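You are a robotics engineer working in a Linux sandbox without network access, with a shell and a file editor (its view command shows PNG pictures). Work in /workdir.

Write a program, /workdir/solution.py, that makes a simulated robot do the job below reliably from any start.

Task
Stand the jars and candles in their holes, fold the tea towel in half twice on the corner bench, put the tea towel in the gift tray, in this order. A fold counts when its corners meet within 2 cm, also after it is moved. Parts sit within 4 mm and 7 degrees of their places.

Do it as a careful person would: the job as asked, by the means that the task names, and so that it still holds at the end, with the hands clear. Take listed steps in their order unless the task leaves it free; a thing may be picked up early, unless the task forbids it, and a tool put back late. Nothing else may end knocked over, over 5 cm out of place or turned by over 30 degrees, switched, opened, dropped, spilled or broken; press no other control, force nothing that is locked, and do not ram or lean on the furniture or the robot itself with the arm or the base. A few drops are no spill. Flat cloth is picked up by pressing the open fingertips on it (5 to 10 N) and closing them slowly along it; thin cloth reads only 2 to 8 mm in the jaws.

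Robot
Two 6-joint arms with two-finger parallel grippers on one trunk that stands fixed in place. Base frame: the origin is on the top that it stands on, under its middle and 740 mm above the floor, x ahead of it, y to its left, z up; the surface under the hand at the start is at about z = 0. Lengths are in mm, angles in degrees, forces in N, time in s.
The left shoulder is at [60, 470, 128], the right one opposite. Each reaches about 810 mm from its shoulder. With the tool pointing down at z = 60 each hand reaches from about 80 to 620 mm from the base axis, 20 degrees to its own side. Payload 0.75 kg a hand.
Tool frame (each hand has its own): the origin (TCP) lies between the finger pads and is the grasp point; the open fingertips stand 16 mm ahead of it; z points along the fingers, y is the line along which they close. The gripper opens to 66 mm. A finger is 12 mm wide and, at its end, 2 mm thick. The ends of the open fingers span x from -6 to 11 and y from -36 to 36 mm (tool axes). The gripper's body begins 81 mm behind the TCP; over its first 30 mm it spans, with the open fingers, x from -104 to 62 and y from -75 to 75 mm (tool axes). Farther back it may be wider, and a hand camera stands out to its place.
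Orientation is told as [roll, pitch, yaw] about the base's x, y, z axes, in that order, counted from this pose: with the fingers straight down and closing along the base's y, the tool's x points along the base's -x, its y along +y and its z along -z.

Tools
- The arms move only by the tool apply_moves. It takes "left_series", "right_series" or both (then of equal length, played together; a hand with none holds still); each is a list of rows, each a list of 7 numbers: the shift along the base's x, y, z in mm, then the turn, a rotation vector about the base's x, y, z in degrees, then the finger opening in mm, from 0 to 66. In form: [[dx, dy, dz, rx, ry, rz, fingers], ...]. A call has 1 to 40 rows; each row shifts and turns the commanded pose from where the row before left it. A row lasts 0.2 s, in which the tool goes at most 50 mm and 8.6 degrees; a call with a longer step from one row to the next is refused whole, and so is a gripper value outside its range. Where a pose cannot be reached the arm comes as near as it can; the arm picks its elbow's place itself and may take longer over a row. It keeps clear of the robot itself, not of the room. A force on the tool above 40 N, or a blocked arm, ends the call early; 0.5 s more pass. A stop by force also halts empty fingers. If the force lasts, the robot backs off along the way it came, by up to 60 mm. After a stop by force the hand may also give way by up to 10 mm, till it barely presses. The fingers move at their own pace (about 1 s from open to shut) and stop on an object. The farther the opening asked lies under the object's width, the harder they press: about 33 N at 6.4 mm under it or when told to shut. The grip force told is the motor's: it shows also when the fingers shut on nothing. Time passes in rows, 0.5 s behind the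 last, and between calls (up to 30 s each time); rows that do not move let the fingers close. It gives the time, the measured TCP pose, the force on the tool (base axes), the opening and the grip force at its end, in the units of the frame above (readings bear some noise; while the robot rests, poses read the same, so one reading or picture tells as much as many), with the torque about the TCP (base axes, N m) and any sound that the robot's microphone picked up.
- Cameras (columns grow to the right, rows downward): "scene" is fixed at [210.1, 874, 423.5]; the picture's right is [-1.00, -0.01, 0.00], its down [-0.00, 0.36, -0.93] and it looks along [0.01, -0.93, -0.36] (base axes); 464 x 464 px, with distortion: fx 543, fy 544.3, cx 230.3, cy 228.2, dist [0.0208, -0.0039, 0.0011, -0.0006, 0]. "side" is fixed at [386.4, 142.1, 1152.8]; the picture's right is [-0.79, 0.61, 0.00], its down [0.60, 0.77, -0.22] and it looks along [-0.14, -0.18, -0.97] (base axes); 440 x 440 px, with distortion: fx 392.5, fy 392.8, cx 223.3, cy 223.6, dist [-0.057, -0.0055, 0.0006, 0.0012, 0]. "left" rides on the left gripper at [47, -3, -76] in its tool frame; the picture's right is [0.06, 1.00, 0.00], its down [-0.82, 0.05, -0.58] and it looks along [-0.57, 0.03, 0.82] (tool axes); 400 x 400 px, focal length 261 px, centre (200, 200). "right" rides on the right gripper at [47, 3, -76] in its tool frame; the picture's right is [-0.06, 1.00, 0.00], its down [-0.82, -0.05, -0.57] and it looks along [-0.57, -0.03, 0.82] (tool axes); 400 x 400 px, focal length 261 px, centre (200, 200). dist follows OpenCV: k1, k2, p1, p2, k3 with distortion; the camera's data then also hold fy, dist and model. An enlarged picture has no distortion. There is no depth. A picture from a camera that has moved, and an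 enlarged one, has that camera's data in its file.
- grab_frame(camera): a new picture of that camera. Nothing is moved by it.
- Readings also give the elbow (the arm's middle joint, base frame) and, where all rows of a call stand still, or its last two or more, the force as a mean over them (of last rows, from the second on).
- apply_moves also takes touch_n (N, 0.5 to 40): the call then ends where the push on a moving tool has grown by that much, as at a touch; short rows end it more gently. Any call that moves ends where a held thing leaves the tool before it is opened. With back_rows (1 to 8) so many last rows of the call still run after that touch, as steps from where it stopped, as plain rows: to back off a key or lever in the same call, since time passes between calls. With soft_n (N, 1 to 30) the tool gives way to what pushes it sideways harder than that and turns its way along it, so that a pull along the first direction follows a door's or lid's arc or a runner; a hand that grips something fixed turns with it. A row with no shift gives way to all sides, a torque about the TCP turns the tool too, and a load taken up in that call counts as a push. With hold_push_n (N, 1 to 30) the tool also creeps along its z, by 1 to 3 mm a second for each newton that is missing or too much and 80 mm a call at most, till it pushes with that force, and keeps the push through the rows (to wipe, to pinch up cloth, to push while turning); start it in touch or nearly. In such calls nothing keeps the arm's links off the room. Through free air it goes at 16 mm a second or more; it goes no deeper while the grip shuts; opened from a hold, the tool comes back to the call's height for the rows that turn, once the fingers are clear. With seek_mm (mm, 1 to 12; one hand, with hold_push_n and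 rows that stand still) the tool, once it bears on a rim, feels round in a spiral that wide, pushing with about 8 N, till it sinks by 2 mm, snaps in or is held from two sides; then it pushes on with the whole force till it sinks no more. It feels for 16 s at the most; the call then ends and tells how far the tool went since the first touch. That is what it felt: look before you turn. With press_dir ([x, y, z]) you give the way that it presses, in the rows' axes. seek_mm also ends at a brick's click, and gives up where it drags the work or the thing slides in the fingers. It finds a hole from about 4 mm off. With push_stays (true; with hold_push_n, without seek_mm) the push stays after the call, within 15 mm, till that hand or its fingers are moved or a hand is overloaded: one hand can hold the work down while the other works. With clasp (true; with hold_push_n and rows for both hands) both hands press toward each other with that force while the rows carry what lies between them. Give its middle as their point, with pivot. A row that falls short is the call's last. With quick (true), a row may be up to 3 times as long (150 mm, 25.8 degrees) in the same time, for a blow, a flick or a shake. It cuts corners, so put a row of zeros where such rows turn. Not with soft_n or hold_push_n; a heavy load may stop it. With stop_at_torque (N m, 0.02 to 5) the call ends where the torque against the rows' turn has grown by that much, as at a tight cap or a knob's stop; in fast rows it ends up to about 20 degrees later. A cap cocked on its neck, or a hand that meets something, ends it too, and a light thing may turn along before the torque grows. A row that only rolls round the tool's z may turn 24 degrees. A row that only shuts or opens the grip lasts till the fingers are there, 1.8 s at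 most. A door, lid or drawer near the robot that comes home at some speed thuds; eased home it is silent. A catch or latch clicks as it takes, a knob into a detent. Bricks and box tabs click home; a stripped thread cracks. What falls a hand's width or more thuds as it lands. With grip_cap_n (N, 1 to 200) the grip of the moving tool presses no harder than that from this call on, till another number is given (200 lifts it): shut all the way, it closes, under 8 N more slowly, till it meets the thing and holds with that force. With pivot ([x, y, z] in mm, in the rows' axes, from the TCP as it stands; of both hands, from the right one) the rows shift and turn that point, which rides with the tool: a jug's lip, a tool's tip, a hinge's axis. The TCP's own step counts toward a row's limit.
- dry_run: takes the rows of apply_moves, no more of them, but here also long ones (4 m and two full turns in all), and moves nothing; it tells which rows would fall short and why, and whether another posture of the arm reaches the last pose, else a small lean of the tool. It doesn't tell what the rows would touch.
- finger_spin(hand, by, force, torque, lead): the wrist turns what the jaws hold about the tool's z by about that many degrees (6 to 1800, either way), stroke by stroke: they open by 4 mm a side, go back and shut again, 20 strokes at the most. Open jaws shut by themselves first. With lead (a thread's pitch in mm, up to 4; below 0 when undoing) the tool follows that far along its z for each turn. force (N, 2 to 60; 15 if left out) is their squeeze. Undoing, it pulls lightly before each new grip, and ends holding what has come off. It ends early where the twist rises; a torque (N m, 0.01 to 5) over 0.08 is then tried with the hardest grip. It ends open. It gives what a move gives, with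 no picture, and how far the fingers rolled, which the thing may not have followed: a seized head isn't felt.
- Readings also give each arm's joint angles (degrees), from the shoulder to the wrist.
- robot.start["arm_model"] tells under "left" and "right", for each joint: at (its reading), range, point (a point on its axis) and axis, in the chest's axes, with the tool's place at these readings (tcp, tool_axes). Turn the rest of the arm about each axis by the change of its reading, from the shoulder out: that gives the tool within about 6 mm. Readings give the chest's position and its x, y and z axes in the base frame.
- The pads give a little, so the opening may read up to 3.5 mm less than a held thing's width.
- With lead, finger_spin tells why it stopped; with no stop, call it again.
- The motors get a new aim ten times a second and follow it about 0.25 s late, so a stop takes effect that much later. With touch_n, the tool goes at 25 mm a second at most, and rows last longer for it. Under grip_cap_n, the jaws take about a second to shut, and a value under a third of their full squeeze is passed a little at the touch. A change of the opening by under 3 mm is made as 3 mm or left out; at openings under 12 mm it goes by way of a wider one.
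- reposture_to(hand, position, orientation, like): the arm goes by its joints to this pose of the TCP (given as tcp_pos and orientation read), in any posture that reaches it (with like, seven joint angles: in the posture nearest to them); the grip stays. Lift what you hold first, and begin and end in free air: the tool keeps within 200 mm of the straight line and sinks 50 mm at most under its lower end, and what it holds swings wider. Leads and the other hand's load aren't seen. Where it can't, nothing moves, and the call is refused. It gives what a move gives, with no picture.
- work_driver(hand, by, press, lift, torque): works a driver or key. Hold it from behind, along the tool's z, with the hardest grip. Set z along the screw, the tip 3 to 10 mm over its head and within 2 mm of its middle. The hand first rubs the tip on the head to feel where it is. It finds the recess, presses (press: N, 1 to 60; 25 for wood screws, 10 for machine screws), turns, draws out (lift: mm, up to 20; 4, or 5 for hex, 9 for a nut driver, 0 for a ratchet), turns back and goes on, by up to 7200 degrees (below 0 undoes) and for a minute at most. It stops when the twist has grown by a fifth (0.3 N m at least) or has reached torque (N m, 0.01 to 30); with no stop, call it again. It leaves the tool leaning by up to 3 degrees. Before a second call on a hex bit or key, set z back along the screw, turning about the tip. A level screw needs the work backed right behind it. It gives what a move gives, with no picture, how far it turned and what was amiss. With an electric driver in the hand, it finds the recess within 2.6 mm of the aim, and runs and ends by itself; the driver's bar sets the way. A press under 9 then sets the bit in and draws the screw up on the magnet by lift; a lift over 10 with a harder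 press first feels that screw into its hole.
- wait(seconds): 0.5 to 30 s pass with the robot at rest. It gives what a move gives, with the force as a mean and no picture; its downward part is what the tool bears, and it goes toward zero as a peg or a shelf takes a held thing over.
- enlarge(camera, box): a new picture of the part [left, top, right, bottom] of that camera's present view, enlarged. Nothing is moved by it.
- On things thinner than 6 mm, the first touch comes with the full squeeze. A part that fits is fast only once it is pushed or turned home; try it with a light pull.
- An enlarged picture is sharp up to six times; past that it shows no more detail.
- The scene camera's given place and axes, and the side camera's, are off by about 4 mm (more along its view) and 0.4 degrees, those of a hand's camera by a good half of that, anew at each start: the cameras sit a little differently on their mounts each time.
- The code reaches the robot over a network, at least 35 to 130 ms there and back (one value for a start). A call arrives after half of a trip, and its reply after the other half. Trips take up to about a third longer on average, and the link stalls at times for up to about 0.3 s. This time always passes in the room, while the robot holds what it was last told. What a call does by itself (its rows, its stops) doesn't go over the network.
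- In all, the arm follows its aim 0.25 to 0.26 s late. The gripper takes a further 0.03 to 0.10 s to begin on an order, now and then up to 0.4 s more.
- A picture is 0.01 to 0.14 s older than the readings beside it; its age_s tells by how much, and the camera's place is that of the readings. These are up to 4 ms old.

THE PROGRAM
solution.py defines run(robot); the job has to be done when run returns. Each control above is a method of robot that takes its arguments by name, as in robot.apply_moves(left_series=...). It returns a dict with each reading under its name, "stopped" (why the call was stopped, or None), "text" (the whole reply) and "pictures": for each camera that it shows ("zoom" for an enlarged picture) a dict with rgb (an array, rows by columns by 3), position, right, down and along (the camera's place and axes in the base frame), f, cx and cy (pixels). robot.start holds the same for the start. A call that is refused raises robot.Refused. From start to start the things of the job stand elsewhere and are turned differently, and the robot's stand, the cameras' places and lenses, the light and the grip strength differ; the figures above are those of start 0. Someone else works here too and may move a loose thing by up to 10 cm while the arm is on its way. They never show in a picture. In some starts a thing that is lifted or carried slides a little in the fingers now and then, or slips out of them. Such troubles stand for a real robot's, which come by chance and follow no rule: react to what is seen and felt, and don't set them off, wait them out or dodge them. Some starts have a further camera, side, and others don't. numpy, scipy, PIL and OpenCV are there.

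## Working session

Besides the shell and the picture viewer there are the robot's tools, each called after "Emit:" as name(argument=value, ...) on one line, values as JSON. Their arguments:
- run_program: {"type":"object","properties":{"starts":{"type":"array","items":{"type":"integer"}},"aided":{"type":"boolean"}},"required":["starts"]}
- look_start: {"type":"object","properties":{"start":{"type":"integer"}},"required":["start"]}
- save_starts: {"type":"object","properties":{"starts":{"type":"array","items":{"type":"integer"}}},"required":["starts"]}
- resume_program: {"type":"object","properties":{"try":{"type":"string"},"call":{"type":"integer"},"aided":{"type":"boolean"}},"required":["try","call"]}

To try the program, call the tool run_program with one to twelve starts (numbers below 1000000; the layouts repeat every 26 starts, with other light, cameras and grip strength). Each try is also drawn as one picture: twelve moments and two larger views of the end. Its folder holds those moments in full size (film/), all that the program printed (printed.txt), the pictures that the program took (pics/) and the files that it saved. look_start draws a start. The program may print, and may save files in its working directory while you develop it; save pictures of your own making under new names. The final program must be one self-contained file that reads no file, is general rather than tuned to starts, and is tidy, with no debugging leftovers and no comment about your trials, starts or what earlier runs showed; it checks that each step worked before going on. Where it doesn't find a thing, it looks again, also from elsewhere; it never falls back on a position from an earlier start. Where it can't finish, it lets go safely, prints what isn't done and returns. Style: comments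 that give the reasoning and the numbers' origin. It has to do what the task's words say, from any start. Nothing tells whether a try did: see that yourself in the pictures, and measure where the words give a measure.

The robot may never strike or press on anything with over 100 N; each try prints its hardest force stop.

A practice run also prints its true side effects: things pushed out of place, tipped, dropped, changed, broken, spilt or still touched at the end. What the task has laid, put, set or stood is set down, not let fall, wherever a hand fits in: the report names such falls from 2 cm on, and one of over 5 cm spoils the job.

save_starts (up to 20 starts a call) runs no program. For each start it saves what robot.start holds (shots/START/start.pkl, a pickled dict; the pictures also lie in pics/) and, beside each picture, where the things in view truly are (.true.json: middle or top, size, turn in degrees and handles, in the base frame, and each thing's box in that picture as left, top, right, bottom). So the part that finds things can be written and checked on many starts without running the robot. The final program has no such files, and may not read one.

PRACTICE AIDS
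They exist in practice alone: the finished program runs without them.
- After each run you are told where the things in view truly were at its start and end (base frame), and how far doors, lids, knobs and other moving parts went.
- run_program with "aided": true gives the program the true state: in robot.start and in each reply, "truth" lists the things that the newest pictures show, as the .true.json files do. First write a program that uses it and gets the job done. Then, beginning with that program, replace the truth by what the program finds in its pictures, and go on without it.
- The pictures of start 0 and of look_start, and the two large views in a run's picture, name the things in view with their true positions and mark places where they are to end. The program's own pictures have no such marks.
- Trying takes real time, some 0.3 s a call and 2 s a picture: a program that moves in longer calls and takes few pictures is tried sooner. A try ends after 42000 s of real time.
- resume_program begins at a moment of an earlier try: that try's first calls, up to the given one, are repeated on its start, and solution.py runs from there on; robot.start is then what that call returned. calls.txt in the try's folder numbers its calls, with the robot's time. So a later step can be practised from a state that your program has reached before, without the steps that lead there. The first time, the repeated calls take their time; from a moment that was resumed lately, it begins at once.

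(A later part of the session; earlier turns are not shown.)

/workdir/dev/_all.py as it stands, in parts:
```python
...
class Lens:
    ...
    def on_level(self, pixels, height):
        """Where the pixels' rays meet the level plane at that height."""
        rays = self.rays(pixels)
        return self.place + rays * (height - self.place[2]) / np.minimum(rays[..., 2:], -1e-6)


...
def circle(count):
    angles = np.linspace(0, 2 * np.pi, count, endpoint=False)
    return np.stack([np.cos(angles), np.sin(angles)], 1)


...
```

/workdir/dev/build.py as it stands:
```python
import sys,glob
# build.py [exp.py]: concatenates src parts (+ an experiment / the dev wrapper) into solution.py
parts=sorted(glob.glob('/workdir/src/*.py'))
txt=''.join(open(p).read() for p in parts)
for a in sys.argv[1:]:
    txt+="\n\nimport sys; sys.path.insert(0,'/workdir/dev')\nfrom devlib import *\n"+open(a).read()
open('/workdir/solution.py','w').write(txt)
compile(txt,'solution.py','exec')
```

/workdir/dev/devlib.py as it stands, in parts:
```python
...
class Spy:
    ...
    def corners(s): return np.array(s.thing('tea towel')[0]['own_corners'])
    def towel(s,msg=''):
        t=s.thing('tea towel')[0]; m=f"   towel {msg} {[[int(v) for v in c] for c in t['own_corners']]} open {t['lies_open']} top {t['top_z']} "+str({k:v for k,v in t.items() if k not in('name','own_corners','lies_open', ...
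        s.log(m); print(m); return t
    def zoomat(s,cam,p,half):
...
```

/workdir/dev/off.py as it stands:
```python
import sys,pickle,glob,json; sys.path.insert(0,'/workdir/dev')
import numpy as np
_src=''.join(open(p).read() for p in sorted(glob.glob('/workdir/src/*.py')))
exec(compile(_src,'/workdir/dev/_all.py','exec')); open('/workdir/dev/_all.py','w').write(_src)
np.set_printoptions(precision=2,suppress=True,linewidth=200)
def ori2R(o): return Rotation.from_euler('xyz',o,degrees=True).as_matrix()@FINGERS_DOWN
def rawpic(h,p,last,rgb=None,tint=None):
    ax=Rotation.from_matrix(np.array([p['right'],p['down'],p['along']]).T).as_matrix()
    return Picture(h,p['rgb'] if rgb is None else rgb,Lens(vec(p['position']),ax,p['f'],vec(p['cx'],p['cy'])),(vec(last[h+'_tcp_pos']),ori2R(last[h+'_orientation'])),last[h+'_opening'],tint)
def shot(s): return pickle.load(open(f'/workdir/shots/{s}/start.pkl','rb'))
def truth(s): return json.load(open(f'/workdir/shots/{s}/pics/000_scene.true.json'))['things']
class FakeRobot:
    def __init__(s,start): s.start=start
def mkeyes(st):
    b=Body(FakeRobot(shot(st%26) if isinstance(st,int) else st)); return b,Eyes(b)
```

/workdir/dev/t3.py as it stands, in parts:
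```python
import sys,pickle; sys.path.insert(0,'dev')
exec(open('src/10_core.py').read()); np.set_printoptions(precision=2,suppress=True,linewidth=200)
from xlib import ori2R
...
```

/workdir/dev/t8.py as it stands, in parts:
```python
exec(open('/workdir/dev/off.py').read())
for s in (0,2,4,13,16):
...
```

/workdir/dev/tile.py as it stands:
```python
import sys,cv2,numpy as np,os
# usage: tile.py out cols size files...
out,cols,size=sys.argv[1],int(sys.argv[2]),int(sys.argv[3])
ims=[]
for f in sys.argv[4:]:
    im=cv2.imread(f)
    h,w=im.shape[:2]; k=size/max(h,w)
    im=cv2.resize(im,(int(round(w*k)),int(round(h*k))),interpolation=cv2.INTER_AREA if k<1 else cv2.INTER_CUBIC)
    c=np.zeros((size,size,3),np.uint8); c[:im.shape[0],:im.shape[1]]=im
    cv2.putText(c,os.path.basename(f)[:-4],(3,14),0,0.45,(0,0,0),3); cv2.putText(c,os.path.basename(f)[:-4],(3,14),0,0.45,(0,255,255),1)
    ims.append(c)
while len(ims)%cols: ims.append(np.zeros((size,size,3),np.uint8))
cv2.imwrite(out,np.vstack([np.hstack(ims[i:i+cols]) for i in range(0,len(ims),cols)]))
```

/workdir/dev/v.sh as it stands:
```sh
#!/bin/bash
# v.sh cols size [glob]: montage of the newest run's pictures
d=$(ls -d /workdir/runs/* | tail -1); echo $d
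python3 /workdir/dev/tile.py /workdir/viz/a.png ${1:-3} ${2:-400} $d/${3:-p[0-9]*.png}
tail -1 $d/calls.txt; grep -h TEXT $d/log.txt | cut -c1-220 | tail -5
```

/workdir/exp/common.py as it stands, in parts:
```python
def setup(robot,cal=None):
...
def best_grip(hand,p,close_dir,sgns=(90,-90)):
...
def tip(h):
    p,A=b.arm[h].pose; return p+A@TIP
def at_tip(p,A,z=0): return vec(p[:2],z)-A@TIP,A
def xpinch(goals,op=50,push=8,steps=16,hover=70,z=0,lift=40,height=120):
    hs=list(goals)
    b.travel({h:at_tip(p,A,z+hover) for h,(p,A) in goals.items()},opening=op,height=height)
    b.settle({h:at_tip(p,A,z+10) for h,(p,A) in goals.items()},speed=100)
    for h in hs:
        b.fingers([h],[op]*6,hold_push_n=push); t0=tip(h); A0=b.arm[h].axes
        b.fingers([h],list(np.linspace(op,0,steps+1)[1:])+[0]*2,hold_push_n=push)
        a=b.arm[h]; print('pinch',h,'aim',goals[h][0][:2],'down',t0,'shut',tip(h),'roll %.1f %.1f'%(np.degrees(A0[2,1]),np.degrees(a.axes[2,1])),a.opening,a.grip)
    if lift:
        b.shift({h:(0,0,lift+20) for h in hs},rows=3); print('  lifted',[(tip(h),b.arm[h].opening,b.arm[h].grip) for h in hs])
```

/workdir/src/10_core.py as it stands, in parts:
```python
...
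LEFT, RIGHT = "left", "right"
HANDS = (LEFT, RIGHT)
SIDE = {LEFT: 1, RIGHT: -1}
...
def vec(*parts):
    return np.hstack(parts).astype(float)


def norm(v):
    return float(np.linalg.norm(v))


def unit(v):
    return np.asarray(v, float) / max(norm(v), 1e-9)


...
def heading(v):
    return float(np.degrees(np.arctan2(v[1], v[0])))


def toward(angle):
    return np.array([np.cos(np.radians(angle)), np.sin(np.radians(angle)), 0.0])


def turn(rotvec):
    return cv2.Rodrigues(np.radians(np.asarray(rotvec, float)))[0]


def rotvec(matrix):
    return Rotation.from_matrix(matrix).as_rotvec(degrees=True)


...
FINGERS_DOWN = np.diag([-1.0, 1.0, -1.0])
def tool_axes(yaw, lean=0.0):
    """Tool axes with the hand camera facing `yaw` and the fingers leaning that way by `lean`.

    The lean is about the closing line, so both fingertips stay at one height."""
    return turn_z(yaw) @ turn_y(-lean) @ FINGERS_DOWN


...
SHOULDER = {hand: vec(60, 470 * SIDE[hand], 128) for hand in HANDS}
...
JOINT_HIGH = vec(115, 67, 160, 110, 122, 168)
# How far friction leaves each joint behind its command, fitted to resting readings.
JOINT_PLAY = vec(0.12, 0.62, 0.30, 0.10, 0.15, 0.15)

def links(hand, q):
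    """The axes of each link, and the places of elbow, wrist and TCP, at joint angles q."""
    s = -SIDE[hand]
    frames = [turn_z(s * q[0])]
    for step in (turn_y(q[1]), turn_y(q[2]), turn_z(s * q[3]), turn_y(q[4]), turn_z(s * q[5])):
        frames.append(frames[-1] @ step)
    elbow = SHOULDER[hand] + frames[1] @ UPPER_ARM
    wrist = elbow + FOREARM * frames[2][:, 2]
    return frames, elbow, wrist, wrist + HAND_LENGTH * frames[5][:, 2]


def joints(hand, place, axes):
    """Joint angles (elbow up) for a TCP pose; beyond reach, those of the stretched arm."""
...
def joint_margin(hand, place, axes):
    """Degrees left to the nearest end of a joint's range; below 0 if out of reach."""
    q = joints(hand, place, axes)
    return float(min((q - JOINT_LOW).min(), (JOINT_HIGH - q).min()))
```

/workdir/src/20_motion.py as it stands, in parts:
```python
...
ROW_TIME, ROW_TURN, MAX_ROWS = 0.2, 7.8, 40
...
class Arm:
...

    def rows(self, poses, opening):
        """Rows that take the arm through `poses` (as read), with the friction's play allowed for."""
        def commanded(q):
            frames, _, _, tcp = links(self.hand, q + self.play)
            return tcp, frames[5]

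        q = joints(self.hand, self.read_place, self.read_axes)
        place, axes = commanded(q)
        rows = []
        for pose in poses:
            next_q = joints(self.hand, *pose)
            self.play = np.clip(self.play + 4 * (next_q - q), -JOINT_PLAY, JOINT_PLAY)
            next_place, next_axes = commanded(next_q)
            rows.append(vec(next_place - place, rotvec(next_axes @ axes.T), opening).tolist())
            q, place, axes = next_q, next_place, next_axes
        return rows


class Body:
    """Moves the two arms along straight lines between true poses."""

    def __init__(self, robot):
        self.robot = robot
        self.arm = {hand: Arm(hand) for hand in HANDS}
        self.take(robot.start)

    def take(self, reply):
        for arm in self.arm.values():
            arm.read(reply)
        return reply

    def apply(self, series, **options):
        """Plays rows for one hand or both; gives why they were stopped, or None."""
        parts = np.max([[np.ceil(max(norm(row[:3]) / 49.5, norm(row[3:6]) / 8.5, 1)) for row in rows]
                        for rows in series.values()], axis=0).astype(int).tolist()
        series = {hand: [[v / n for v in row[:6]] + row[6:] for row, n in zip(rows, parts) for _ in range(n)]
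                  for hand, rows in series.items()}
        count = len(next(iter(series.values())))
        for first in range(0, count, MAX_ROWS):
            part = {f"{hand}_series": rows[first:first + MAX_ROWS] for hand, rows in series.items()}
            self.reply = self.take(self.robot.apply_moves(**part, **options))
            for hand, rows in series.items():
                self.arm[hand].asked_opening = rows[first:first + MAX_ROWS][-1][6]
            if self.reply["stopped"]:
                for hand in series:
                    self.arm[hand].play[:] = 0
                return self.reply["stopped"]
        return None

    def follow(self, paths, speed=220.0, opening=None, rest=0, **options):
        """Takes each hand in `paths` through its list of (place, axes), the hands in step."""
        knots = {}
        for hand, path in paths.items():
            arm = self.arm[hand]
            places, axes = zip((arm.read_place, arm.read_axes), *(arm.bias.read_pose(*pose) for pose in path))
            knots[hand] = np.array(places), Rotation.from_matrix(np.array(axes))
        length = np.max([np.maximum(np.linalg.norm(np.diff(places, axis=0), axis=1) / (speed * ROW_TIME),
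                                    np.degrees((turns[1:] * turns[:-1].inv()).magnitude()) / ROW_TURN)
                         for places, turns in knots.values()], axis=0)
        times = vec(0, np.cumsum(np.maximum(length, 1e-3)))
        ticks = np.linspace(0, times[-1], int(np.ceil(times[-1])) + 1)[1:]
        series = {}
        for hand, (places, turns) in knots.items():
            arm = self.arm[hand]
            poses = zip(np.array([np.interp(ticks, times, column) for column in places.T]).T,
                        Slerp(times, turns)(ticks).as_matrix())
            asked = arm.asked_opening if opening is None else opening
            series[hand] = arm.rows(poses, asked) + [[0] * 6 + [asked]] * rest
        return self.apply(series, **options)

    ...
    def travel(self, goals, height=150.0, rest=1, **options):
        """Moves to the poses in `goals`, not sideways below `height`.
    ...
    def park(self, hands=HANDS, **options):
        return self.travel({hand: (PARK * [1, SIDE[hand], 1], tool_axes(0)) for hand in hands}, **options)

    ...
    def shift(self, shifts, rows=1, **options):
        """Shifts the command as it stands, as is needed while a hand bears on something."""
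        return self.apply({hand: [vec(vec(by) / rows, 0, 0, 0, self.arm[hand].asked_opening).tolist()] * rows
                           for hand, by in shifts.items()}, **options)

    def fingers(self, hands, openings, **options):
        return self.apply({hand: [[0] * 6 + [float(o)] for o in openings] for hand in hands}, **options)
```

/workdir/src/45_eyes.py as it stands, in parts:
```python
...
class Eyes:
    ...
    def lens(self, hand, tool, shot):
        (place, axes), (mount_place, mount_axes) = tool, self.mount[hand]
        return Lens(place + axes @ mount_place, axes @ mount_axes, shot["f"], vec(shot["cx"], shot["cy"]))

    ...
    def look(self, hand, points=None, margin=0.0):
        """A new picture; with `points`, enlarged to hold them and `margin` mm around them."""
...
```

```bash
cd /workdir && cat > dev/t9.py <<'E'
exec(open('/workdir/dev/off.py').read())
import matplotlib; matplotlib.use('Agg'); import matplotlib.pyplot as plt
fig,ax=plt.subplots(4,6,figsize=(20,11)); data={}
for r,(s,h) in enumerate([(2,LEFT),(2,RIGHT),(4,LEFT),(4,RIGHT)]):
    log=pickle.load(open(f'/workdir/runs/016_start{s}/servo.pkl','rb'))
    print(sum(l[2] for l in log), [l[3] for l in log if l[3]])
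    p,A=log[0][1][h][0].copy(),FINGERS_DOWN.copy(); X=[];Y=[];P=[];Q=[]
    qm=joints(h,*log[0][1][h][:2])
    for series,read,_,_ in log[1:]:
        path=[]
        for row in series[h]: p=p+row[:3]; A=turn(row[3:6])@A; path.append(joints(h,p,A))
        q=joints(h,*read[h][:2]); X.append(q-qm); Y.append(path[-1]-q); qm=q; P.append(path); Q.append(q)
    X,Y,Q=np.array(X),np.array(Y),np.array(Q); data[s,h]=(P,Q)
    for j in range(6):
        ax[r,j].scatter(np.arcsinh(X[:,j]/.3),Y[:,j],c=Q[:,1],s=14); ax[r,j].grid()
plt.tight_layout(); plt.savefig('/workdir/viz/a.png',dpi=70)
E
python3 dev/t9.py
```

```text
Traceback (most recent call last):
  File "/workdir/dev/t9.py", line 2, in <module>
    import matplotlib; matplotlib.use('Agg'); import matplotlib.pyplot as plt
    ^^^^^^^^^^^^^^^^^
ModuleNotFoundError: No module named 'matplotlib'
```

View /workdir/viz/a.png

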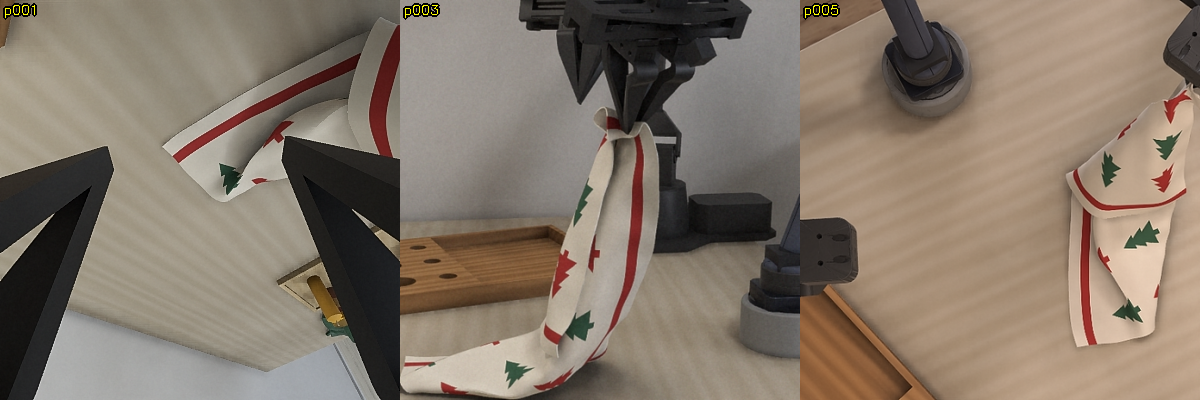

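```bash
cd /workdir && cat > dev/plot.py <<'E'
import numpy as np,cv2
def scatter(x,y,c=None,xr=None,yr=None,w=220,h=200,title=''):
    im=np.full((h,w,3),255,np.uint8); xr=xr or (min(x),max(x)); yr=yr or (min(y),max(y))
    U=lambda a:int((a-xr[0])/(xr[1]-xr[0]+1e-9)*(w-10)+5); V=lambda b:int(h-5-(b-yr[0])/(yr[1]-yr[0]+1e-9)*(h-10))
    st=10**np.floor(np.log10(yr[1]-yr[0]+1e-9)-.3)
    for g in np.arange(np.ceil(yr[0]/st)*st,yr[1],st): cv2.line(im,(0,V(g)),(w,V(g)),(225,225,225) if abs(g)>1e-6 else (150,150,150))
    cv2.line(im,(U(0),0),(U(0),h),(150,150,150))
    cc=cv2.applyColorMap((255*(np.array(c)-min(c))/(np.ptp(c)+1e-9)).astype(np.uint8)[:,None],cv2.COLORMAP_JET)[:,0] if c is not None else np.zeros((len(x),3))
    for a,b,k in zip(x,y,cc): cv2.circle(im,(U(a),V(b)),2,[int(v) for v in k],-1)
    cv2.putText(im,f'{title} y {yr[0]:.1f}..{yr[1]:.1f}',(2,12),0,.4,(0,0,0)); cv2.rectangle(im,(0,0),(w-1,h-1),(0,0,0)); return im
E
python3 - <<'E'
s=open('/workdir/dev/t9.py').read()
s=s.replace("import matplotlib; matplotlib.use('Agg'); import matplotlib.pyplot as plt\nfig,ax=plt.subplots(4,6,figsize=(20,11)); data={}","from plot import *; data={}; rows=[]")
s=s[:s.index("    for j in range(6):")]+"""    rows.append(np.hstack([scatter(np.arcsinh(X[:,j]/.3),Y[:,j],Q[:,1],(-6,6),(-2.5,2.5),title=f'{h} q{j+1}') for j in range(6)]))
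cv2.imwrite('/workdir/viz/a.png',np.vstack(rows))
"""
open('/workdir/dev/t9.py','w').write(s)
E
python3 dev/t9.py
```

```text
0 []
0 []
0 []
0 []
```

View /workdir/viz/a.png

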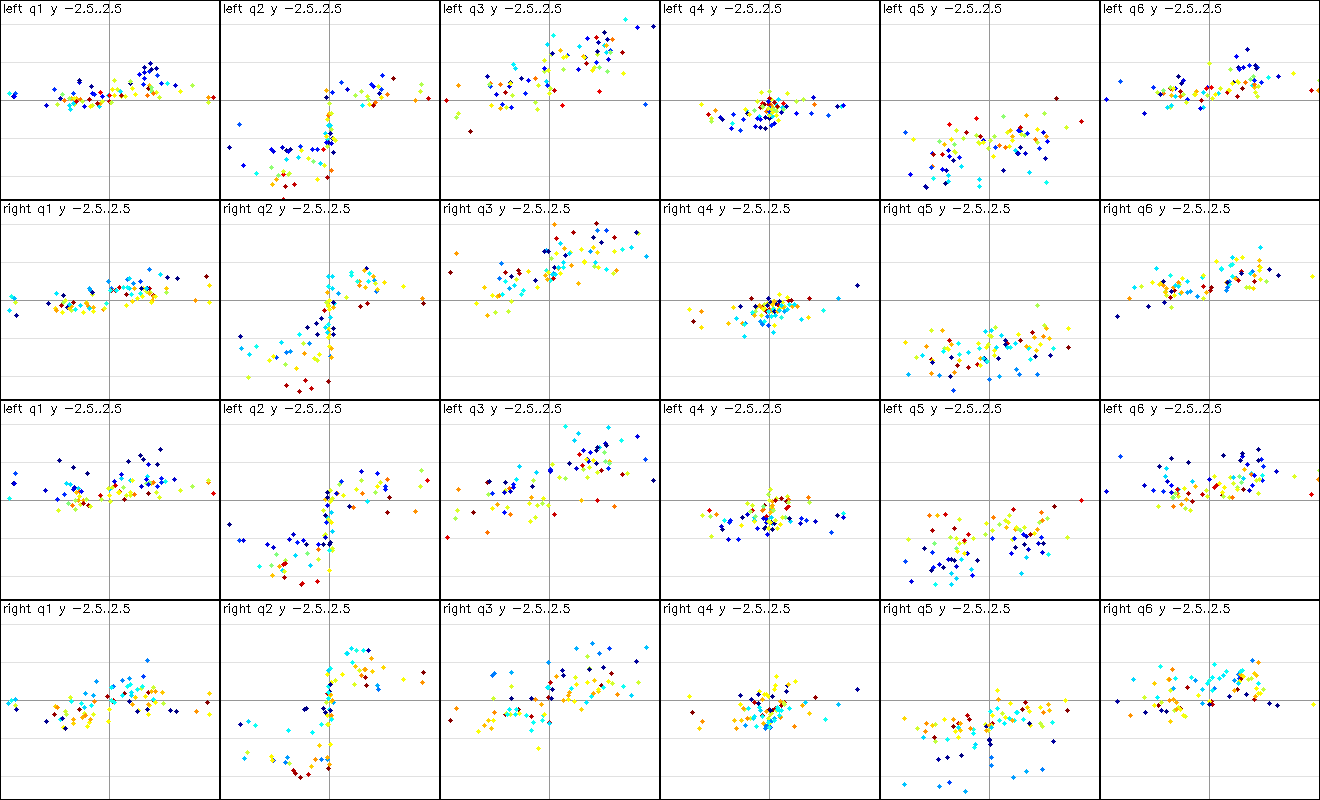

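```bash
cd /workdir && cat > dev/t10.py <<'E'
exec(open('/workdir/dev/off.py').read())
def load(s,h):
    log=pickle.load(open(f'/workdir/runs/016_start{s}/servo.pkl','rb'))
    p,A=log[0][1][h][0].copy(),FINGERS_DOWN.copy(); P=[];Q=[];Js=[];T=[]
    for series,read,_,_ in log[1:]:
        path=[]
        for row in series[h]: p=p+row[:3]; A=turn(row[3:6])@A; path.append(joints(h,p,A))
        q=vec(read[h][2])[[0,1,3,4,5,6]]; P.append(np.array(path)); Q.append(q); T.append(joints(h,*read[h][:2]))
        Js.append(np.array([joints(h,p+d,A)-path[-1] for d in np.eye(3)]).T)
    return P,np.array(Q),np.array(Js),np.array(T)
def reach(h,q):
    _,el,wr,tcp=links(h,q); r=lambda p,o:np.hypot(*(p-SHOULDER[h])[:2])-np.hypot(*(o-SHOULDER[h])[:2])
    return vec(0,r(wr,SHOULDER[h])/400,r(wr,el)/300,0,r(tcp,wr)/200,0)
for s,h in [(2,LEFT),(2,RIGHT),(4,LEFT),(4,RIGHT)]:
    P,Q,Js,T=load(s,h); G=np.array([reach(h,q) for q in Q])
    print('tcp-vs-joint reading',(T-Q).std(0),(T-Q).mean(0))
    def model(x):
        off=x[:3]; c=x[3:9]+x[9:15]*G; bnd=abs(x[15:21]+x[21:27]*G); out=[]
        for k in range(1,len(Q)):
            q=Q[k-1].copy()
            for cq in P[k]: 
                cq=cq+Js[k]@off-c[k]; q=np.clip(q,cq-bnd[k],cq+bnd[k])
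            out.append(q)
        return np.array(out)
    x0=np.zeros(27); x0[15:21]=[.1,.6,.3,.1,.1,.1]
    r=least_squares(lambda x:np.r_[(model(x)-Q[1:]).ravel(),.1*x[3:15],.1*x[21:],.01*x[:3]],x0,loss='soft_l1',f_scale=.3); x=r.x
    M=model(x); E=np.array([links(h,a)[3]-links(h,b)[3] for a,b in zip(M,Q[1:])])
    print(s,h,'off',x[:3],'c',x[3:9],'cg',x[9:15],'\n   b',x[15:21],'bg',x[21:27],'res',(M-Q[1:]).std(0),'cart',E.std(0))
E
python3 dev/t10.py
```

```text
tcp-vs-joint reading [0.04 0.05 0.06 0.05 0.06 0.05] [-0.01 -0.12  0.09  0.    0.    0.05]
2 left off [1.15 2.03 2.82] c [-0.15  0.46  1.04 -0.23 -0.87  0.04] cg [ 0.   -1.63 -0.56  0.    0.7   0.  ] 
   b [0.17 0.43 0.56 0.19 0.32 0.19] bg [ 0.    0.58 -0.03 -0.   -0.25  0.  ] res [0.15 0.19 0.35 0.12 0.34 0.22] cart [1.2  1.01 1.47]
tcp-vs-joint reading [0.04 0.04 0.06 0.05 0.06 0.05] [ 0.01 -0.11  0.08 -0.03 -0.    0.07]
2 right off [-0.31 -1.44  9.19] c [-0.04  0.37 -0.1  -0.23  0.24  0.2 ] cg [ 0.   -1.57 -0.21 -0.    0.35  0.  ] 
   b [ 0.2   0.43  0.54  0.17 -0.29  0.2 ] bg [ 0.    0.58 -0.03 -0.    0.48  0.  ] res [0.15 0.14 0.28 0.15 0.29 0.21] cart [0.95 0.81 1.23]
tcp-vs-joint reading [0.04 0.04 0.06 0.05 0.06 0.06] [-0.   -0.11  0.08  0.01 -0.    0.04]
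4 left off [1.03 3.54 6.16] c [-0.19  0.68 -0.41 -0.33 -0.03 -0.03] cg [-0.   -1.96  0.54 -0.   -0.31 -0.  ] 
   b [0.16 0.62 0.01 0.19 0.25 0.19] bg [0.   0.36 0.51 0.   0.01 0.  ] res [0.21 0.19 0.32 0.19 0.31 0.26] cart [1.33 0.97 1.44]
tcp-vs-joint reading [0.04 0.04 0.05 0.06 0.06 0.05] [ 0.01 -0.11  0.08 -0.02  0.    0.05]
4 right off [-1.83 -3.17  8.43] c [-0.25  0.43 -0.16 -0.18  0.58 -0.07] cg [-0.   -1.74 -0.28 -0.    0.56 -0.  ] 
   b [0.23 0.67 0.36 0.29 0.39 0.21] bg [ 0.    0.5   0.06  0.   -0.63  0.  ] res [0.22 0.26 0.34 0.22 0.34 0.3 ] cart [1.38 0.98 1.41]
```

```bash
cd /workdir && python3 - <<'E'
p='src/10_core.py'; s=open(p).read()
a=s.index("# How far friction leaves"); b=s.index("def links(")
s=s[:a]+"\n\n"+s[b:]
s=s.rstrip()+'''


def joint_lag(hand, q):
    """How far each joint's command stands from the joint: by weight, and either way by friction.

    Fitted to resting readings; the shoulder's share grows with the wrist's reach."""
    reach = norm((links(hand, q)[2] - SHOULDER[hand])[:2]) / 400
    return vec(0, -1.7 * reach, 0, 0, 0, 0), vec(0.17, 0.45 + 0.52 * reach, 0.42, 0.15, 0.18, 0.17)
'''
open(p,'w').write(s)
p='src/20_motion.py'; s=open(p).read()
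a=s.index("    def rows("); b=s.index("class Body")
s=s[:a]+'''    def command(self, q):
        frames, _, _, tcp = links(self.hand, q + joint_lag(self.hand, q)[0] + self.play)
        return tcp, frames[5]

    def rows(self, poses, opening):
        """Rows that take the arm through `poses` (as read), with the joints' lag allowed for."""
        q = joints(self.hand, self.read_place, self.read_axes)
        place, axes = self.command(q)
        rows, play = [], self.play
        for pose in poses:
            next_q = joints(self.hand, *pose)
            friction = joint_lag(self.hand, next_q)[1]
            self.play = np.clip(self.play + 5 * (next_q - q), -friction, friction)
            next_place, next_axes = self.command(next_q)
            rows.append(vec(next_place - place, rotvec(next_axes @ axes.T), opening).tolist())
            q, place, axes = next_q, next_place, next_axes
        self.play = play
        return rows

    def moved(self, rows, reply):
        """Takes a move's reply; what the rows asked and the joints did not follow is their play."""
        place, axes = self.command(joints(self.hand, self.read_place, self.read_axes))
        for row in rows:
            place, axes = place + row[:3], turn(row[3:6]) @ axes
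        self.read(reply)
        q = joints(self.hand, self.read_place, self.read_axes)
        weight, friction = joint_lag(self.hand, q)
        asked = q if reply["stopped"] else joints(self.hand, place, axes)
        self.play = np.clip(asked - q - weight, -friction, friction)
        if rows:
            self.asked_opening = rows[-1][6]


'''+s[b:]
a=s.index("        for first in range(0, count"); b=s.index("    def follow(")
s=s[:a]+'''        for first in range(0, count, MAX_ROWS):
            part = {hand: rows[first:first + MAX_ROWS] for hand, rows in series.items()}
            reply = self.robot.apply_moves(**{f"{hand}_series": rows for hand, rows in part.items()}, **options)
            for hand, arm in self.arm.items():
                if hand in part:
                    arm.moved(part[hand], reply)
                else:
                    arm.read(reply)
            self.reply = reply
            if reply["stopped"]:
                return reply["stopped"]
        return None

'''+s[b:]
s=s.replace('''        self.take(robot.start)

    def take(self, reply):
        for arm in self.arm.values():
            arm.read(reply)
        return reply
''','''        for arm in self.arm.values():
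            arm.read(robot.start)
''')
s=s.replace("        if rows:\n            self.asked_opening = rows[-1][6]","        self.asked_opening = rows[-1][6]")
open(p,'w').write(s)
E
cat > exp/e3.py <<'E'
def run(robot):
    b=Body(robot); rng=np.random.default_rng(1); E={}
    for k in range(6):
        g={}
        for h in HANDS:
            while 1:
                far=(h==LEFT)==(k%2==0)
                p=vec(rng.uniform(150,440),SIDE[h]*(rng.uniform(-60,120) if far else rng.uniform(280,400)),rng.uniform(175,200)); A=tool_axes(rng.uniform(-60,60)-SIDE[h]*45,rng.uniform(0,25))
                if min(joint_margin(h,p+d,A) for d in 22*np.array([[1,1,1],[1,-1,1],[-1,1,1],[-1,-1,1]]))>2: break
            g[h]=(p,A)
        def rec(tag,d):
            for h,(p,A) in g.items(): E.setdefault(tag,[]).append(vec(b.arm[h].place-p-d,rotvec(b.arm[h].axes@A.T)))
        b.travel(g); rec('travel',0)
        for j in range(4):
            sc=[15,5,2,5][j]; d=np.clip(rng.normal(size=3)*sc,-22,22)
            b.follow({h:[(p+d,A)] for h,(p,A) in g.items()},speed=100,rest=1); rec('first',d)
            b.follow({h:[(p+d,A)] for h,(p,A) in g.items()},speed=100,rest=1); rec('second',d)
    for k,v in E.items(): print(k,np.sqrt((np.array(v)**2).mean(0)).round(2).tolist(),abs(np.array(v)).max(0))
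E
python3 dev/build.py exp/e3.py
```

```text
(no output)
```

Emit:
run_program(starts=[2], aided=true)

```text
start 2: the program ran to its end; ended at 68 s after 54 calls; force stops 0; side effects: none; picture: runs/017_start2/film.png
truly, at the start (base frame, mm): gift tray middle [317.0, -305.0, 12.0], turned -74.0 degrees; jam jar middle [256.0, 394.0, 33.0], turned -90.0 degrees; jam jar middle [330.0, 394.0, 33.0], turned -90.0 degrees; jam jar middle [404.0, 394.0, 33.0], turned -90.0 degrees; beeswax candle middle [256.0, 326.0, 41.0], turned -90.0 degrees; beeswax candle middle [352.0, 326.0, 41.0], turned -94.0 degrees; beeswax candle middle [404.0, 326.0, 41.0], turned -90.0 degrees; tea towel middle [339.0, 25.0, 21.0], its own corners [[338.0, 142.0, 2.0], [279.0, 7.0, 2.0], [370.0, -80.0, 1.0], [404.0, 107.0, 1.0]], 23% lying open; corner bench top [300.0, 28.0, 0.0], turned -90.0 degrees; gift tray top [262.0, -320.0, 6.0], turned -74.0 degrees; plywood goods board middle [330.0, 362.0, 5.0], turned -90.0 degrees
truly, at the end (base frame, mm): gift tray middle [317.0, -305.0, 12.0], turned -74.0 degrees; jam jar middle [256.0, 394.0, 33.0], turned -90.0 degrees; jam jar middle [330.0, 394.0, 33.0], turned -90.0 degrees; jam jar middle [404.0, 394.0, 33.0], turned -90.0 degrees; beeswax candle middle [256.0, 326.0, 41.0], turned -90.0 degrees; beeswax candle middle [352.0, 326.0, 41.0], turned -94.0 degrees; beeswax candle middle [404.0, 326.0, 41.0], turned -90.0 degrees; tea towel middle [339.0, 25.0, 21.0], its own corners [[338.0, 142.0, 2.0], [279.0, 7.0, 2.0], [370.0, -80.0, 1.0], [404.0, 107.0, 1.0]], 23% lying open; corner bench top [300.0, 28.0, 0.0], turned -90.0 degrees; gift tray top [262.0, -320.0, 6.0], turned -74.0 degrees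; plywood goods board middle [330.0, 362.0, 5.0], turned -90.0 degrees; green t-shirt middle [379.0, 560.0, 35.0], its own corners (two of the hem, then the upper outer ends) [[281.0, 538.0, 2.0], [371.0, 525.0, 1.0], [450.0, 489.0, 1.0], [344.0, 658.0, 1.0]], the middle of its top edge [476.0, 599.0, 8.0], 22% lying open
travel [1.97, 2.12, 3.08, 0.23, 0.39, 0.16] [2.9 5.1 6.1 0.4 0.8 0.3]
first [1.22, 1.4, 1.83, 0.23, 0.19, 0.19] [3.4 3.5 5.  0.7 0.6 0.5]
second [1.06, 0.93, 1.45, 0.25, 0.21, 0.17] [3.3 2.4 3.7 0.8 0.5 0.5]
```

```bash
cd /workdir && python3 - <<'E'
p='exp/common.py'; s=open(p).read()
s=s[:s.index('def xpinch')]+'''def xpinch(goals,op=50,push=8,steps=16,hover=45,z=0,lift=30,height=100,press=4):
    hs=list(goals)
    b.travel({h:at_tip(p,A,z+hover) for h,(p,A) in goals.items()},opening=op,height=height)
    b.follow({h:[at_tip(p,A,z+16)] for h,(p,A) in goals.items()},speed=100,rest=1)
    b.follow({h:[at_tip(p,A,z-1)] for h,(p,A) in goals.items()},speed=40,rest=1)
    for h in hs:
        a=b.arm[h]; t1=tip(h); roll=lambda:np.degrees(a.axes[2,1]); r0=roll()
        b.fingers([h],[op]*press,hold_push_n=push); t0=tip(h); r1=roll()
        st=b.fingers([h],list(np.linspace(op,0,steps+1)[1:]),hold_push_n=push)
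        if st: b.fingers([h],[0,0])
        m='pinch %s aim %s down %s press %s shut %s roll %.1f %.1f %.1f'%(h[0],goals[h][0][:2],t1,t0,tip(h),r0,r1,roll()); print(m,a.opening,a.grip,st and 'stop')
    if lift:
        b.shift({h:(0,0,lift+20) for h in hs},rows=3); print('  lifted',[(int(tip(h)[2]),b.arm[h].opening,b.arm[h].grip) for h in hs])
'''
open(p,'w').write(s)
E
cat > exp/e1.py <<'E'
def run(robot):
    setup(robot,'010_start2')
    pic=e.look(RIGHT); c,a,s=pic.lens.on_level(np.array([[163,148],[300,55],[210,198]]),2)
    d=heading(unit(a-c)+unit(s-c))+12; p=c+33*toward(d)
    xpinch({RIGHT:(p,best_grip(RIGHT,p,d))},op=48); S.towel()
    if R.opening<1: return
    b.follow({LEFT:[(vec(200,150,260),tool_axes(-65,25))],RIGHT:[(vec(200,-130,260),tool_axes(65,25))]},rest=3); S.towel('hang'); S.zoomat('scene',(200,0,150),200)
    for i in range(8):
        b.shift({LEFT:(0,6,0),RIGHT:(0,-6,0)},rows=2); print('%.0f %s %s %s %s'%(norm(L.place-R.place),L.force,R.force,L.opening,R.opening),norm(S.corners()[0]-S.corners()[2]))
    S.zoomat('side',(200,0,150),200); S.towel()
E
python3 dev/build.py exp/common.py exp/e1.py
```

```text
(no output)
```

Emit:
resume_program(try="runs/013_start2", call=41, aided=true)

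```text
start 2: the program ran to its end; ended at 99 s after 20 calls; force stops 0; side effects: tea towel is still touched; picture: runs/018_start2/film.png
truly, at the start (base frame, mm): gift tray middle [317.0, -305.0, 12.0], turned -74.0 degrees; jam jar middle [256.0, 394.0, 33.0], turned -90.0 degrees; jam jar middle [330.0, 394.0, 33.0], turned -90.0 degrees; jam jar middle [404.0, 394.0, 33.0], turned -90.0 degrees; beeswax candle middle [256.0, 326.0, 41.0], turned -90.0 degrees; beeswax candle middle [352.0, 326.0, 41.0], turned -94.0 degrees; beeswax candle middle [404.0, 326.0, 41.0], turned -90.0 degrees; tea towel middle [339.0, 25.0, 21.0], its own corners [[338.0, 142.0, 2.0], [279.0, 7.0, 2.0], [370.0, -80.0, 1.0], [404.0, 107.0, 1.0]], 23% lying open; corner bench top [300.0, 28.0, 0.0], turned -90.0 degrees; gift tray top [262.0, -320.0, 6.0], turned -74.0 degrees; plywood goods board middle [330.0, 362.0, 5.0], turned -90.0 degrees
truly, at the end (base frame, mm): gift tray middle [317.0, -305.0, 12.0], turned -74.0 degrees; jam jar middle [256.0, 394.0, 33.0], turned -90.0 degrees; jam jar middle [330.0, 394.0, 33.0], turned -90.0 degrees; jam jar middle [404.0, 394.0, 33.0], turned -90.0 degrees; beeswax candle middle [256.0, 326.0, 41.0], turned -90.0 degrees; beeswax candle middle [352.0, 326.0, 41.0], turned -94.0 degrees; beeswax candle middle [404.0, 326.0, 41.0], turned -90.0 degrees; tea towel middle [206.0, 13.0, 206.0], its own corners [[221.0, 209.0, 245.0], [201.0, -73.0, 80.0], [225.0, -174.0, 244.0], [218.0, -6.0, 186.0]], 19% lying open; corner bench top [300.0, 28.0, 0.0], turned -90.0 degrees; gift tray top [262.0, -320.0, 6.0], turned -74.0 degrees; plywood goods board middle [330.0, 362.0, 5.0], turned -90.0 degrees
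pinch r aim [383.   11.8] down [383.8  11.9   3.1] press [385.9  13.6   2.2] shut [391.   18.8   2.2] roll -0.2 -0.3 -0.2 1.8 32.7 None
  lifted [(27, 1.0, 32.9)]
   towel  [[220, 115, 258], [274, 25, 1], [408, 4, 23], [269, 117, 74]] open 0.18 top 285.0 
   towel hang [[220, 161, 242], [201, -79, 63], [223, -121, 235], [232, 9, 132]] open 0.2 top 268.0 
293 [ 1.6 -5.8  1.5] [1.9 4.6 1.7] 2.3 1.0 293.07678174840123
306 [ 2.7 -4.8  3. ] [3.2 5.6 2.4] 2.3 1.0 305.0737615725089
319 [ 1.9 -4.9  1.8] [1.6 5.5 2.6] 2.3 1.0 320.0453092922938
331 [ 2.2 -4.9  2.1] [1.5 5.  3. ] 2.3 1.0 331.03021010173677
343 [ 2.4 -5.3  1.2] [1.5 5.6 2.2] 2.3 1.0 344.01889482992067
355 [ 1.6 -4.3  2.1] [2.4 5.  2.5] 2.3 1.0 356.011235777749
366 [ 1.7 -4.7  2.7] [2.  5.4 2.9] 2.3 1.0 368.021738488367
380 [ 1.8 -5.1  2.4] [0.7 3.9 2.3] 2.3 1.0 383.0221925685247
   towel  [[221, 209, 246], [196, -73, 81], [225, -174, 244], [218, -6, 186]] open 0.19 top 272.0
```

```bash
cd /workdir && dev/v.sh 2 500 'p00[35].png'
```

```text
/workdir/runs/018_start2
61 99.1 s enlarge
```

View /workdir/viz/a.png

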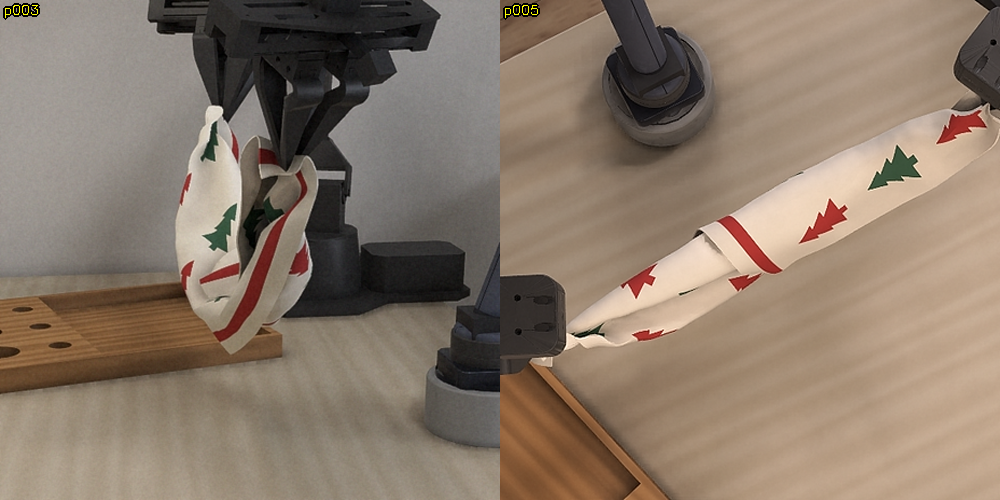

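```bash
cd /workdir && cat > exp/e1.py <<'E'
def run(robot):
    setup(robot,'010_start2')
    for i in range(7):
        b.shift({LEFT:(0,3,0),RIGHT:(0,-3,0)},rows=2); print('%.0f %s %s %s %s'%(norm(L.place-R.place),L.force,R.force,L.opening,R.opening),'%.0f'%norm(S.corners()[0]-S.corners()[2]),S.corners()[3])
        if L.force[1]<-14 or R.opening<.3: break
    S.zoomat('side',(200,0,150),200); S.towel()
    b.follow({LEFT:[(vec(200,190,230),tool_axes(-65,20)),(vec(260,190,170),tool_axes(-65,10)),(vec(430,190,60),tool_axes(-65,10))],RIGHT:[(vec(200,-170,230),tool_axes(65,20)),(vec(260,-170,170),tool_axes(65,10)),(vec(430,-170,60),tool_axes(65,10))]},rest=2,speed=120)
    S.zoomat('side',(330,0,0),250); S.towel()
E
python3 dev/build.py exp/common.py exp/e1.py
```

```text
(no output)
```

Emit:
resume_program(try="runs/018_start2", call=61, aided=true)

```text
start 2: the program ran to its end; ended at 111 s after 11 calls; force stops 0; side effects: tea towel is still touched; picture: runs/019_start2/film.png
truly, at the start (base frame, mm): gift tray middle [317.0, -305.0, 12.0], turned -74.0 degrees; jam jar middle [256.0, 394.0, 33.0], turned -90.0 degrees; jam jar middle [330.0, 394.0, 33.0], turned -90.0 degrees; jam jar middle [404.0, 394.0, 33.0], turned -90.0 degrees; beeswax candle middle [256.0, 326.0, 41.0], turned -90.0 degrees; beeswax candle middle [352.0, 326.0, 41.0], turned -94.0 degrees; beeswax candle middle [404.0, 326.0, 41.0], turned -90.0 degrees; tea towel middle [339.0, 25.0, 21.0], its own corners [[338.0, 142.0, 2.0], [279.0, 7.0, 2.0], [370.0, -80.0, 1.0], [404.0, 107.0, 1.0]], 23% lying open; corner bench top [300.0, 28.0, 0.0], turned -90.0 degrees; gift tray top [262.0, -320.0, 6.0], turned -74.0 degrees; plywood goods board middle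 [330.0, 362.0, 5.0], turned -90.0 degrees
truly, at the end (base frame, mm): gift tray middle [317.0, -305.0, 12.0], turned -74.0 degrees; jam jar middle [256.0, 394.0, 33.0], turned -90.0 degrees; jam jar middle [330.0, 394.0, 33.0], turned -90.0 degrees; jam jar middle [404.0, 394.0, 33.0], turned -90.0 degrees; beeswax candle middle [256.0, 326.0, 41.0], turned -90.0 degrees; beeswax candle middle [352.0, 326.0, 41.0], turned -94.0 degrees; beeswax candle middle [404.0, 326.0, 41.0], turned -90.0 degrees; tea towel middle [403.0, 11.0, 16.0], its own corners [[452.0, 205.0, 44.0], [281.0, -72.0, 2.0], [452.0, -172.0, 36.0], [405.0, -5.0, 1.0]], 35% lying open; corner bench top [300.0, 28.0, 0.0], turned -90.0 degrees; gift tray top [262.0, -320.0, 6.0], turned -74.0 degrees; plywood goods board middle [330.0, 362.0, 5.0], turned -90.0 degrees; green t-shirt middle [379.0, 560.0, 35.0], its own corners (two of the hem, then the upper outer ends) [[281.0, 538.0, 2.0], [371.0, 525.0, 1.0], [450.0, 489.0, 1.0], [344.0, 658.0, 1.0]], the middle of its top edge [476.0, 599.0, 8.0], 22% lying open
384 [ 1.8 -5.8  2.2] [1.3 4.3 2.8] 2.3 1.0 387 [219.  -6. 190.]
391 [ 2.1 -5.3  3.2] [1.5 4.9 2.6] 2.3 1.0 392 [217.  -5. 194.]
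397 [ 1.7 -5.5  3.8] [1.6 5.9 2.6] 2.3 1.0 398 [216.  -4. 196.]
402 [ 2.  -5.2  2.2] [1.5 5.6 2.5] 2.3 1.0 404 [217.  -4. 201.]
408 [ 2.1 -6.9  2.3] [1.2 5.7 1.8] 2.3 1.0 410 [217.  -3. 204.]
414 [ 1.6 -6.8  2.5] [1.  6.1 1.9] 2.3 1.0 416 [217.  -2. 210.]
419 [ 2.  -8.   2.8] [1.4 7.4 1.6] 2.3 1.0 420 [221.  -2. 216.]
   towel  [[220, 228, 246], [214, -57, 103], [223, -192, 244], [221, -2, 217]] open 0.23 top 273.0 
   towel  [[452, 205, 44], [281, -72, 2], [452, -172, 36], [405, -5, 1]] open 0.35 top 67.0
```

```bash
cd /workdir && dev/v.sh 2 500 'p00[23].png'
```

```text
/workdir/runs/019_start2
72 110.7 s enlarge
```

View /workdir/viz/a.png

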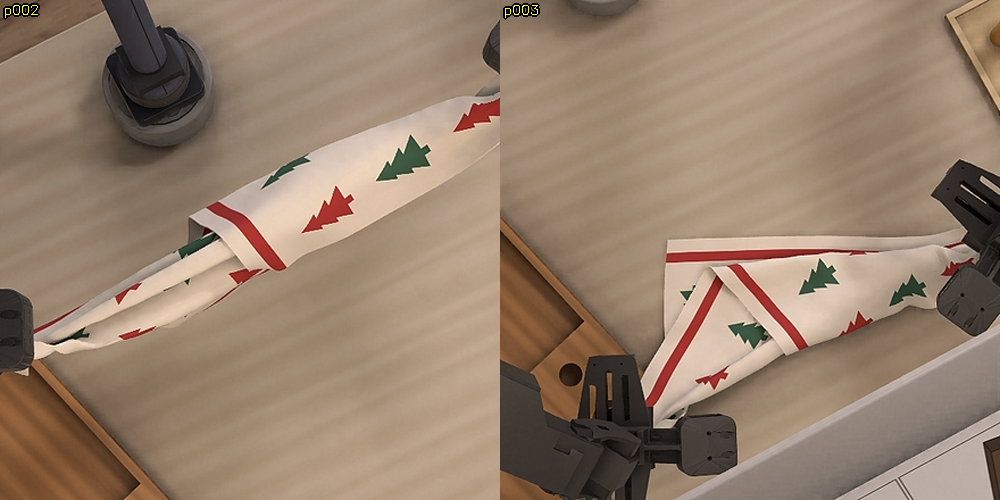

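```bash
cd /workdir && cat > exp/e1.py <<'E'
def run(robot):
    setup(robot,'010_start2')
    b.fingers([RIGHT],[50]*3); b.shift({RIGHT:(0,0,60)},rows=2); S.towel()
    cs=S.corners(); c=cs[1]+vec(-1,2,0); dl=heading(cs[0]-cs[1]); print(dl)
    d=dl-90; p=c+31*toward(d)+14*toward(dl); A=best_grip(RIGHT,p,d); print(joints(RIGHT,*at_tip(p,A)))
    b.travel({RIGHT:at_tip(p,A,70)},opening=66); e.look(RIGHT)
    xpinch({RIGHT:(p,A)},op=44); S.towel()
    if R.opening<.5: return
    b.follow({LEFT:[(vec(420,170,150),tool_axes(-65,20)),(vec(400,150,280),tool_axes(-65,30))],RIGHT:[(vec(360,-110,150),tool_axes(65,20)),(vec(400,-150,280),tool_axes(65,30))]},rest=3,speed=120); S.towel('hang')
    for i in range(5):
        b.shift({LEFT:(0,4,0),RIGHT:(0,-4,0)},rows=2); print('%.0f %s %s %s %s'%(norm(L.place-R.place),L.force,R.force,L.opening,R.opening),'%.0f'%norm(S.corners()[0]-S.corners()[1]))
    S.zoomat('scene',(400,0,150),200); S.towel()
E
python3 dev/build.py exp/common.py exp/e1.py
```

```text
(no output)
```

Emit:
resume_program(try="runs/019_start2", call=72, aided=true)

```text
start 2: the program ran to its end; ended at 139 s after 18 calls; force stops 0; side effects: tea towel is still touched; picture: runs/020_start2/film.png
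truly, at the start (base frame, mm): gift tray middle [317.0, -305.0, 12.0], turned -74.0 degrees; jam jar middle [256.0, 394.0, 33.0], turned -90.0 degrees; jam jar middle [330.0, 394.0, 33.0], turned -90.0 degrees; jam jar middle [404.0, 394.0, 33.0], turned -90.0 degrees; beeswax candle middle [256.0, 326.0, 41.0], turned -90.0 degrees; beeswax candle middle [352.0, 326.0, 41.0], turned -94.0 degrees; beeswax candle middle [404.0, 326.0, 41.0], turned -90.0 degrees; tea towel middle [339.0, 25.0, 21.0], its own corners [[338.0, 142.0, 2.0], [279.0, 7.0, 2.0], [370.0, -80.0, 1.0], [404.0, 107.0, 1.0]], 23% lying open; corner bench top [300.0, 28.0, 0.0], turned -90.0 degrees; gift tray top [262.0, -320.0, 6.0], turned -74.0 degrees; plywood goods board middle [330.0, 362.0, 5.0], turned -90.0 degrees
truly, at the end (base frame, mm): gift tray middle [317.0, -305.0, 12.0], turned -74.0 degrees; jam jar middle [256.0, 394.0, 33.0], turned -90.0 degrees; jam jar middle [330.0, 394.0, 33.0], turned -90.0 degrees; jam jar middle [404.0, 394.0, 33.0], turned -90.0 degrees; beeswax candle middle [256.0, 326.0, 41.0], turned -90.0 degrees; beeswax candle middle [352.0, 326.0, 41.0], turned -94.0 degrees; beeswax candle middle [404.0, 326.0, 41.0], turned -90.0 degrees; tea towel middle [406.0, 4.0, 177.0], its own corners [[414.0, 163.0, 257.0], [393.0, -161.0, 244.0], [414.0, -190.0, 57.0], [409.0, 160.0, 69.0]], 14% lying open; corner bench top [300.0, 28.0, 0.0], turned -90.0 degrees; gift tray top [262.0, -320.0, 6.0], turned -74.0 degrees; plywood goods board middle [330.0, 362.0, 5.0], turned -90.0 degrees
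   towel  [[453, 204, 44], [282, -70, 2], [453, -201, 24], [405, -2, 1]] open 0.39 top 67.0 
58.032224780944844
[57.4 31.6 85.3  0.  63.  -0.7]
pinch r aim [314.7 -72.5] down [316.  -71.4   2. ] press [314.4 -72.9   2.2] shut [312.6 -72.    2. ] roll -0.1 -0.0 0.2 2.3 32.8 None
  lifted [(26, 2.3, 33.2)]
   towel  [[455, 204, 44], [295, -90, 12], [449, -196, 25], [402, -1, 1]] open 0.38 top 67.0 
   towel hang [[419, 154, 251], [399, -154, 241], [405, -198, 57], [408, 152, 61]] open 0.16 top 286.0 
306 [ 4.3 -4.2  0.5] [2.6 4.1 0.2] 2.3 2.3 312
310 [ 5.5 -6.   1.8] [5.2 6.  3.6] 2.3 2.3 317
314 [ 5.  -8.3  2.8] [5.8 8.2 3.6] 2.3 2.3 320
317 [ 5.5 -9.8  2.8] [ 4.6 10.5  2. ] 2.3 2.3 323
320 [  5.  -12.6   3.4] [ 5.7 11.6  3. ] 2.3 2.3 325
   towel  [[414, 163, 257], [393, -161, 244], [414, -190, 57], [409, 160, 69]] open 0.14 top 288.0
```

```bash
cd /workdir && dev/v.sh 2 500 'p00[13].png'
```

```text
/workdir/runs/020_start2
90 138.9 s enlarge
```

View /workdir/viz/a.png

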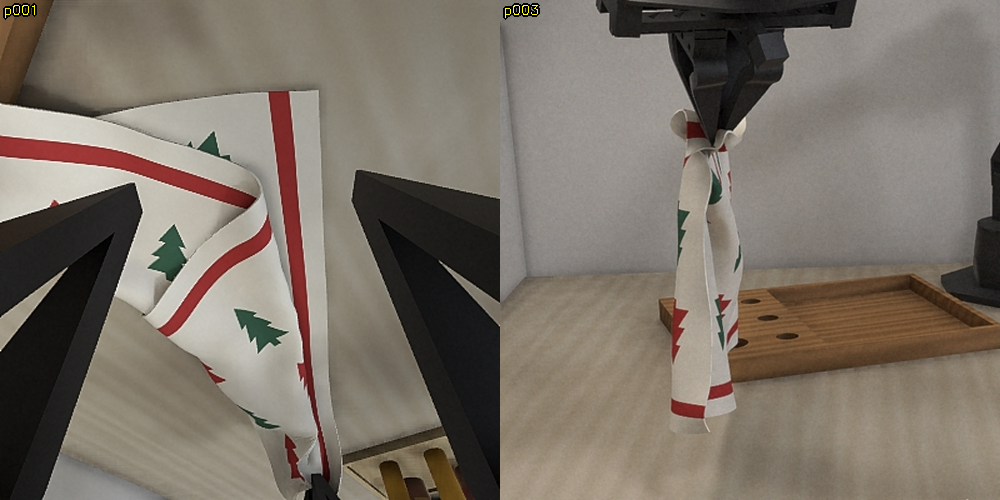

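```bash
cd /workdir && cat > exp/e1.py <<'E'
def run(robot):
    setup(robot,'010_start2')
    y0=40; hw=152
    def both(x,z,lean): return {LEFT:(vec(x,y0+hw,z),tool_axes(-65,lean)),RIGHT:(vec(x,y0-hw,z),tool_axes(65,lean))}
    ks=[both(430,250,30),both(430,225,25),both(340,170,15),both(230,80,0),both(170,24,0)]
    b.follow({h:[k[h] for k in ks] for h in HANDS},rest=2,speed=120)
    S.zoomat('side',(290,40,0),260); S.towel(); print(tip(LEFT),tip(RIGHT))
    b.fingers(HANDS,[10,20,30,40,50]); S.towel()
    b.shift({h:(0,0,80) for h in HANDS},rows=4); b.park(opening=66); S.towel(); S.zoomat('side',(290,40,0),260)
    b.travel({LEFT:(vec(220,80,380),tool_axes(-20,0))}); e.look(LEFT)
E
python3 dev/build.py exp/common.py exp/e1.py
```

```text
(no output)
```

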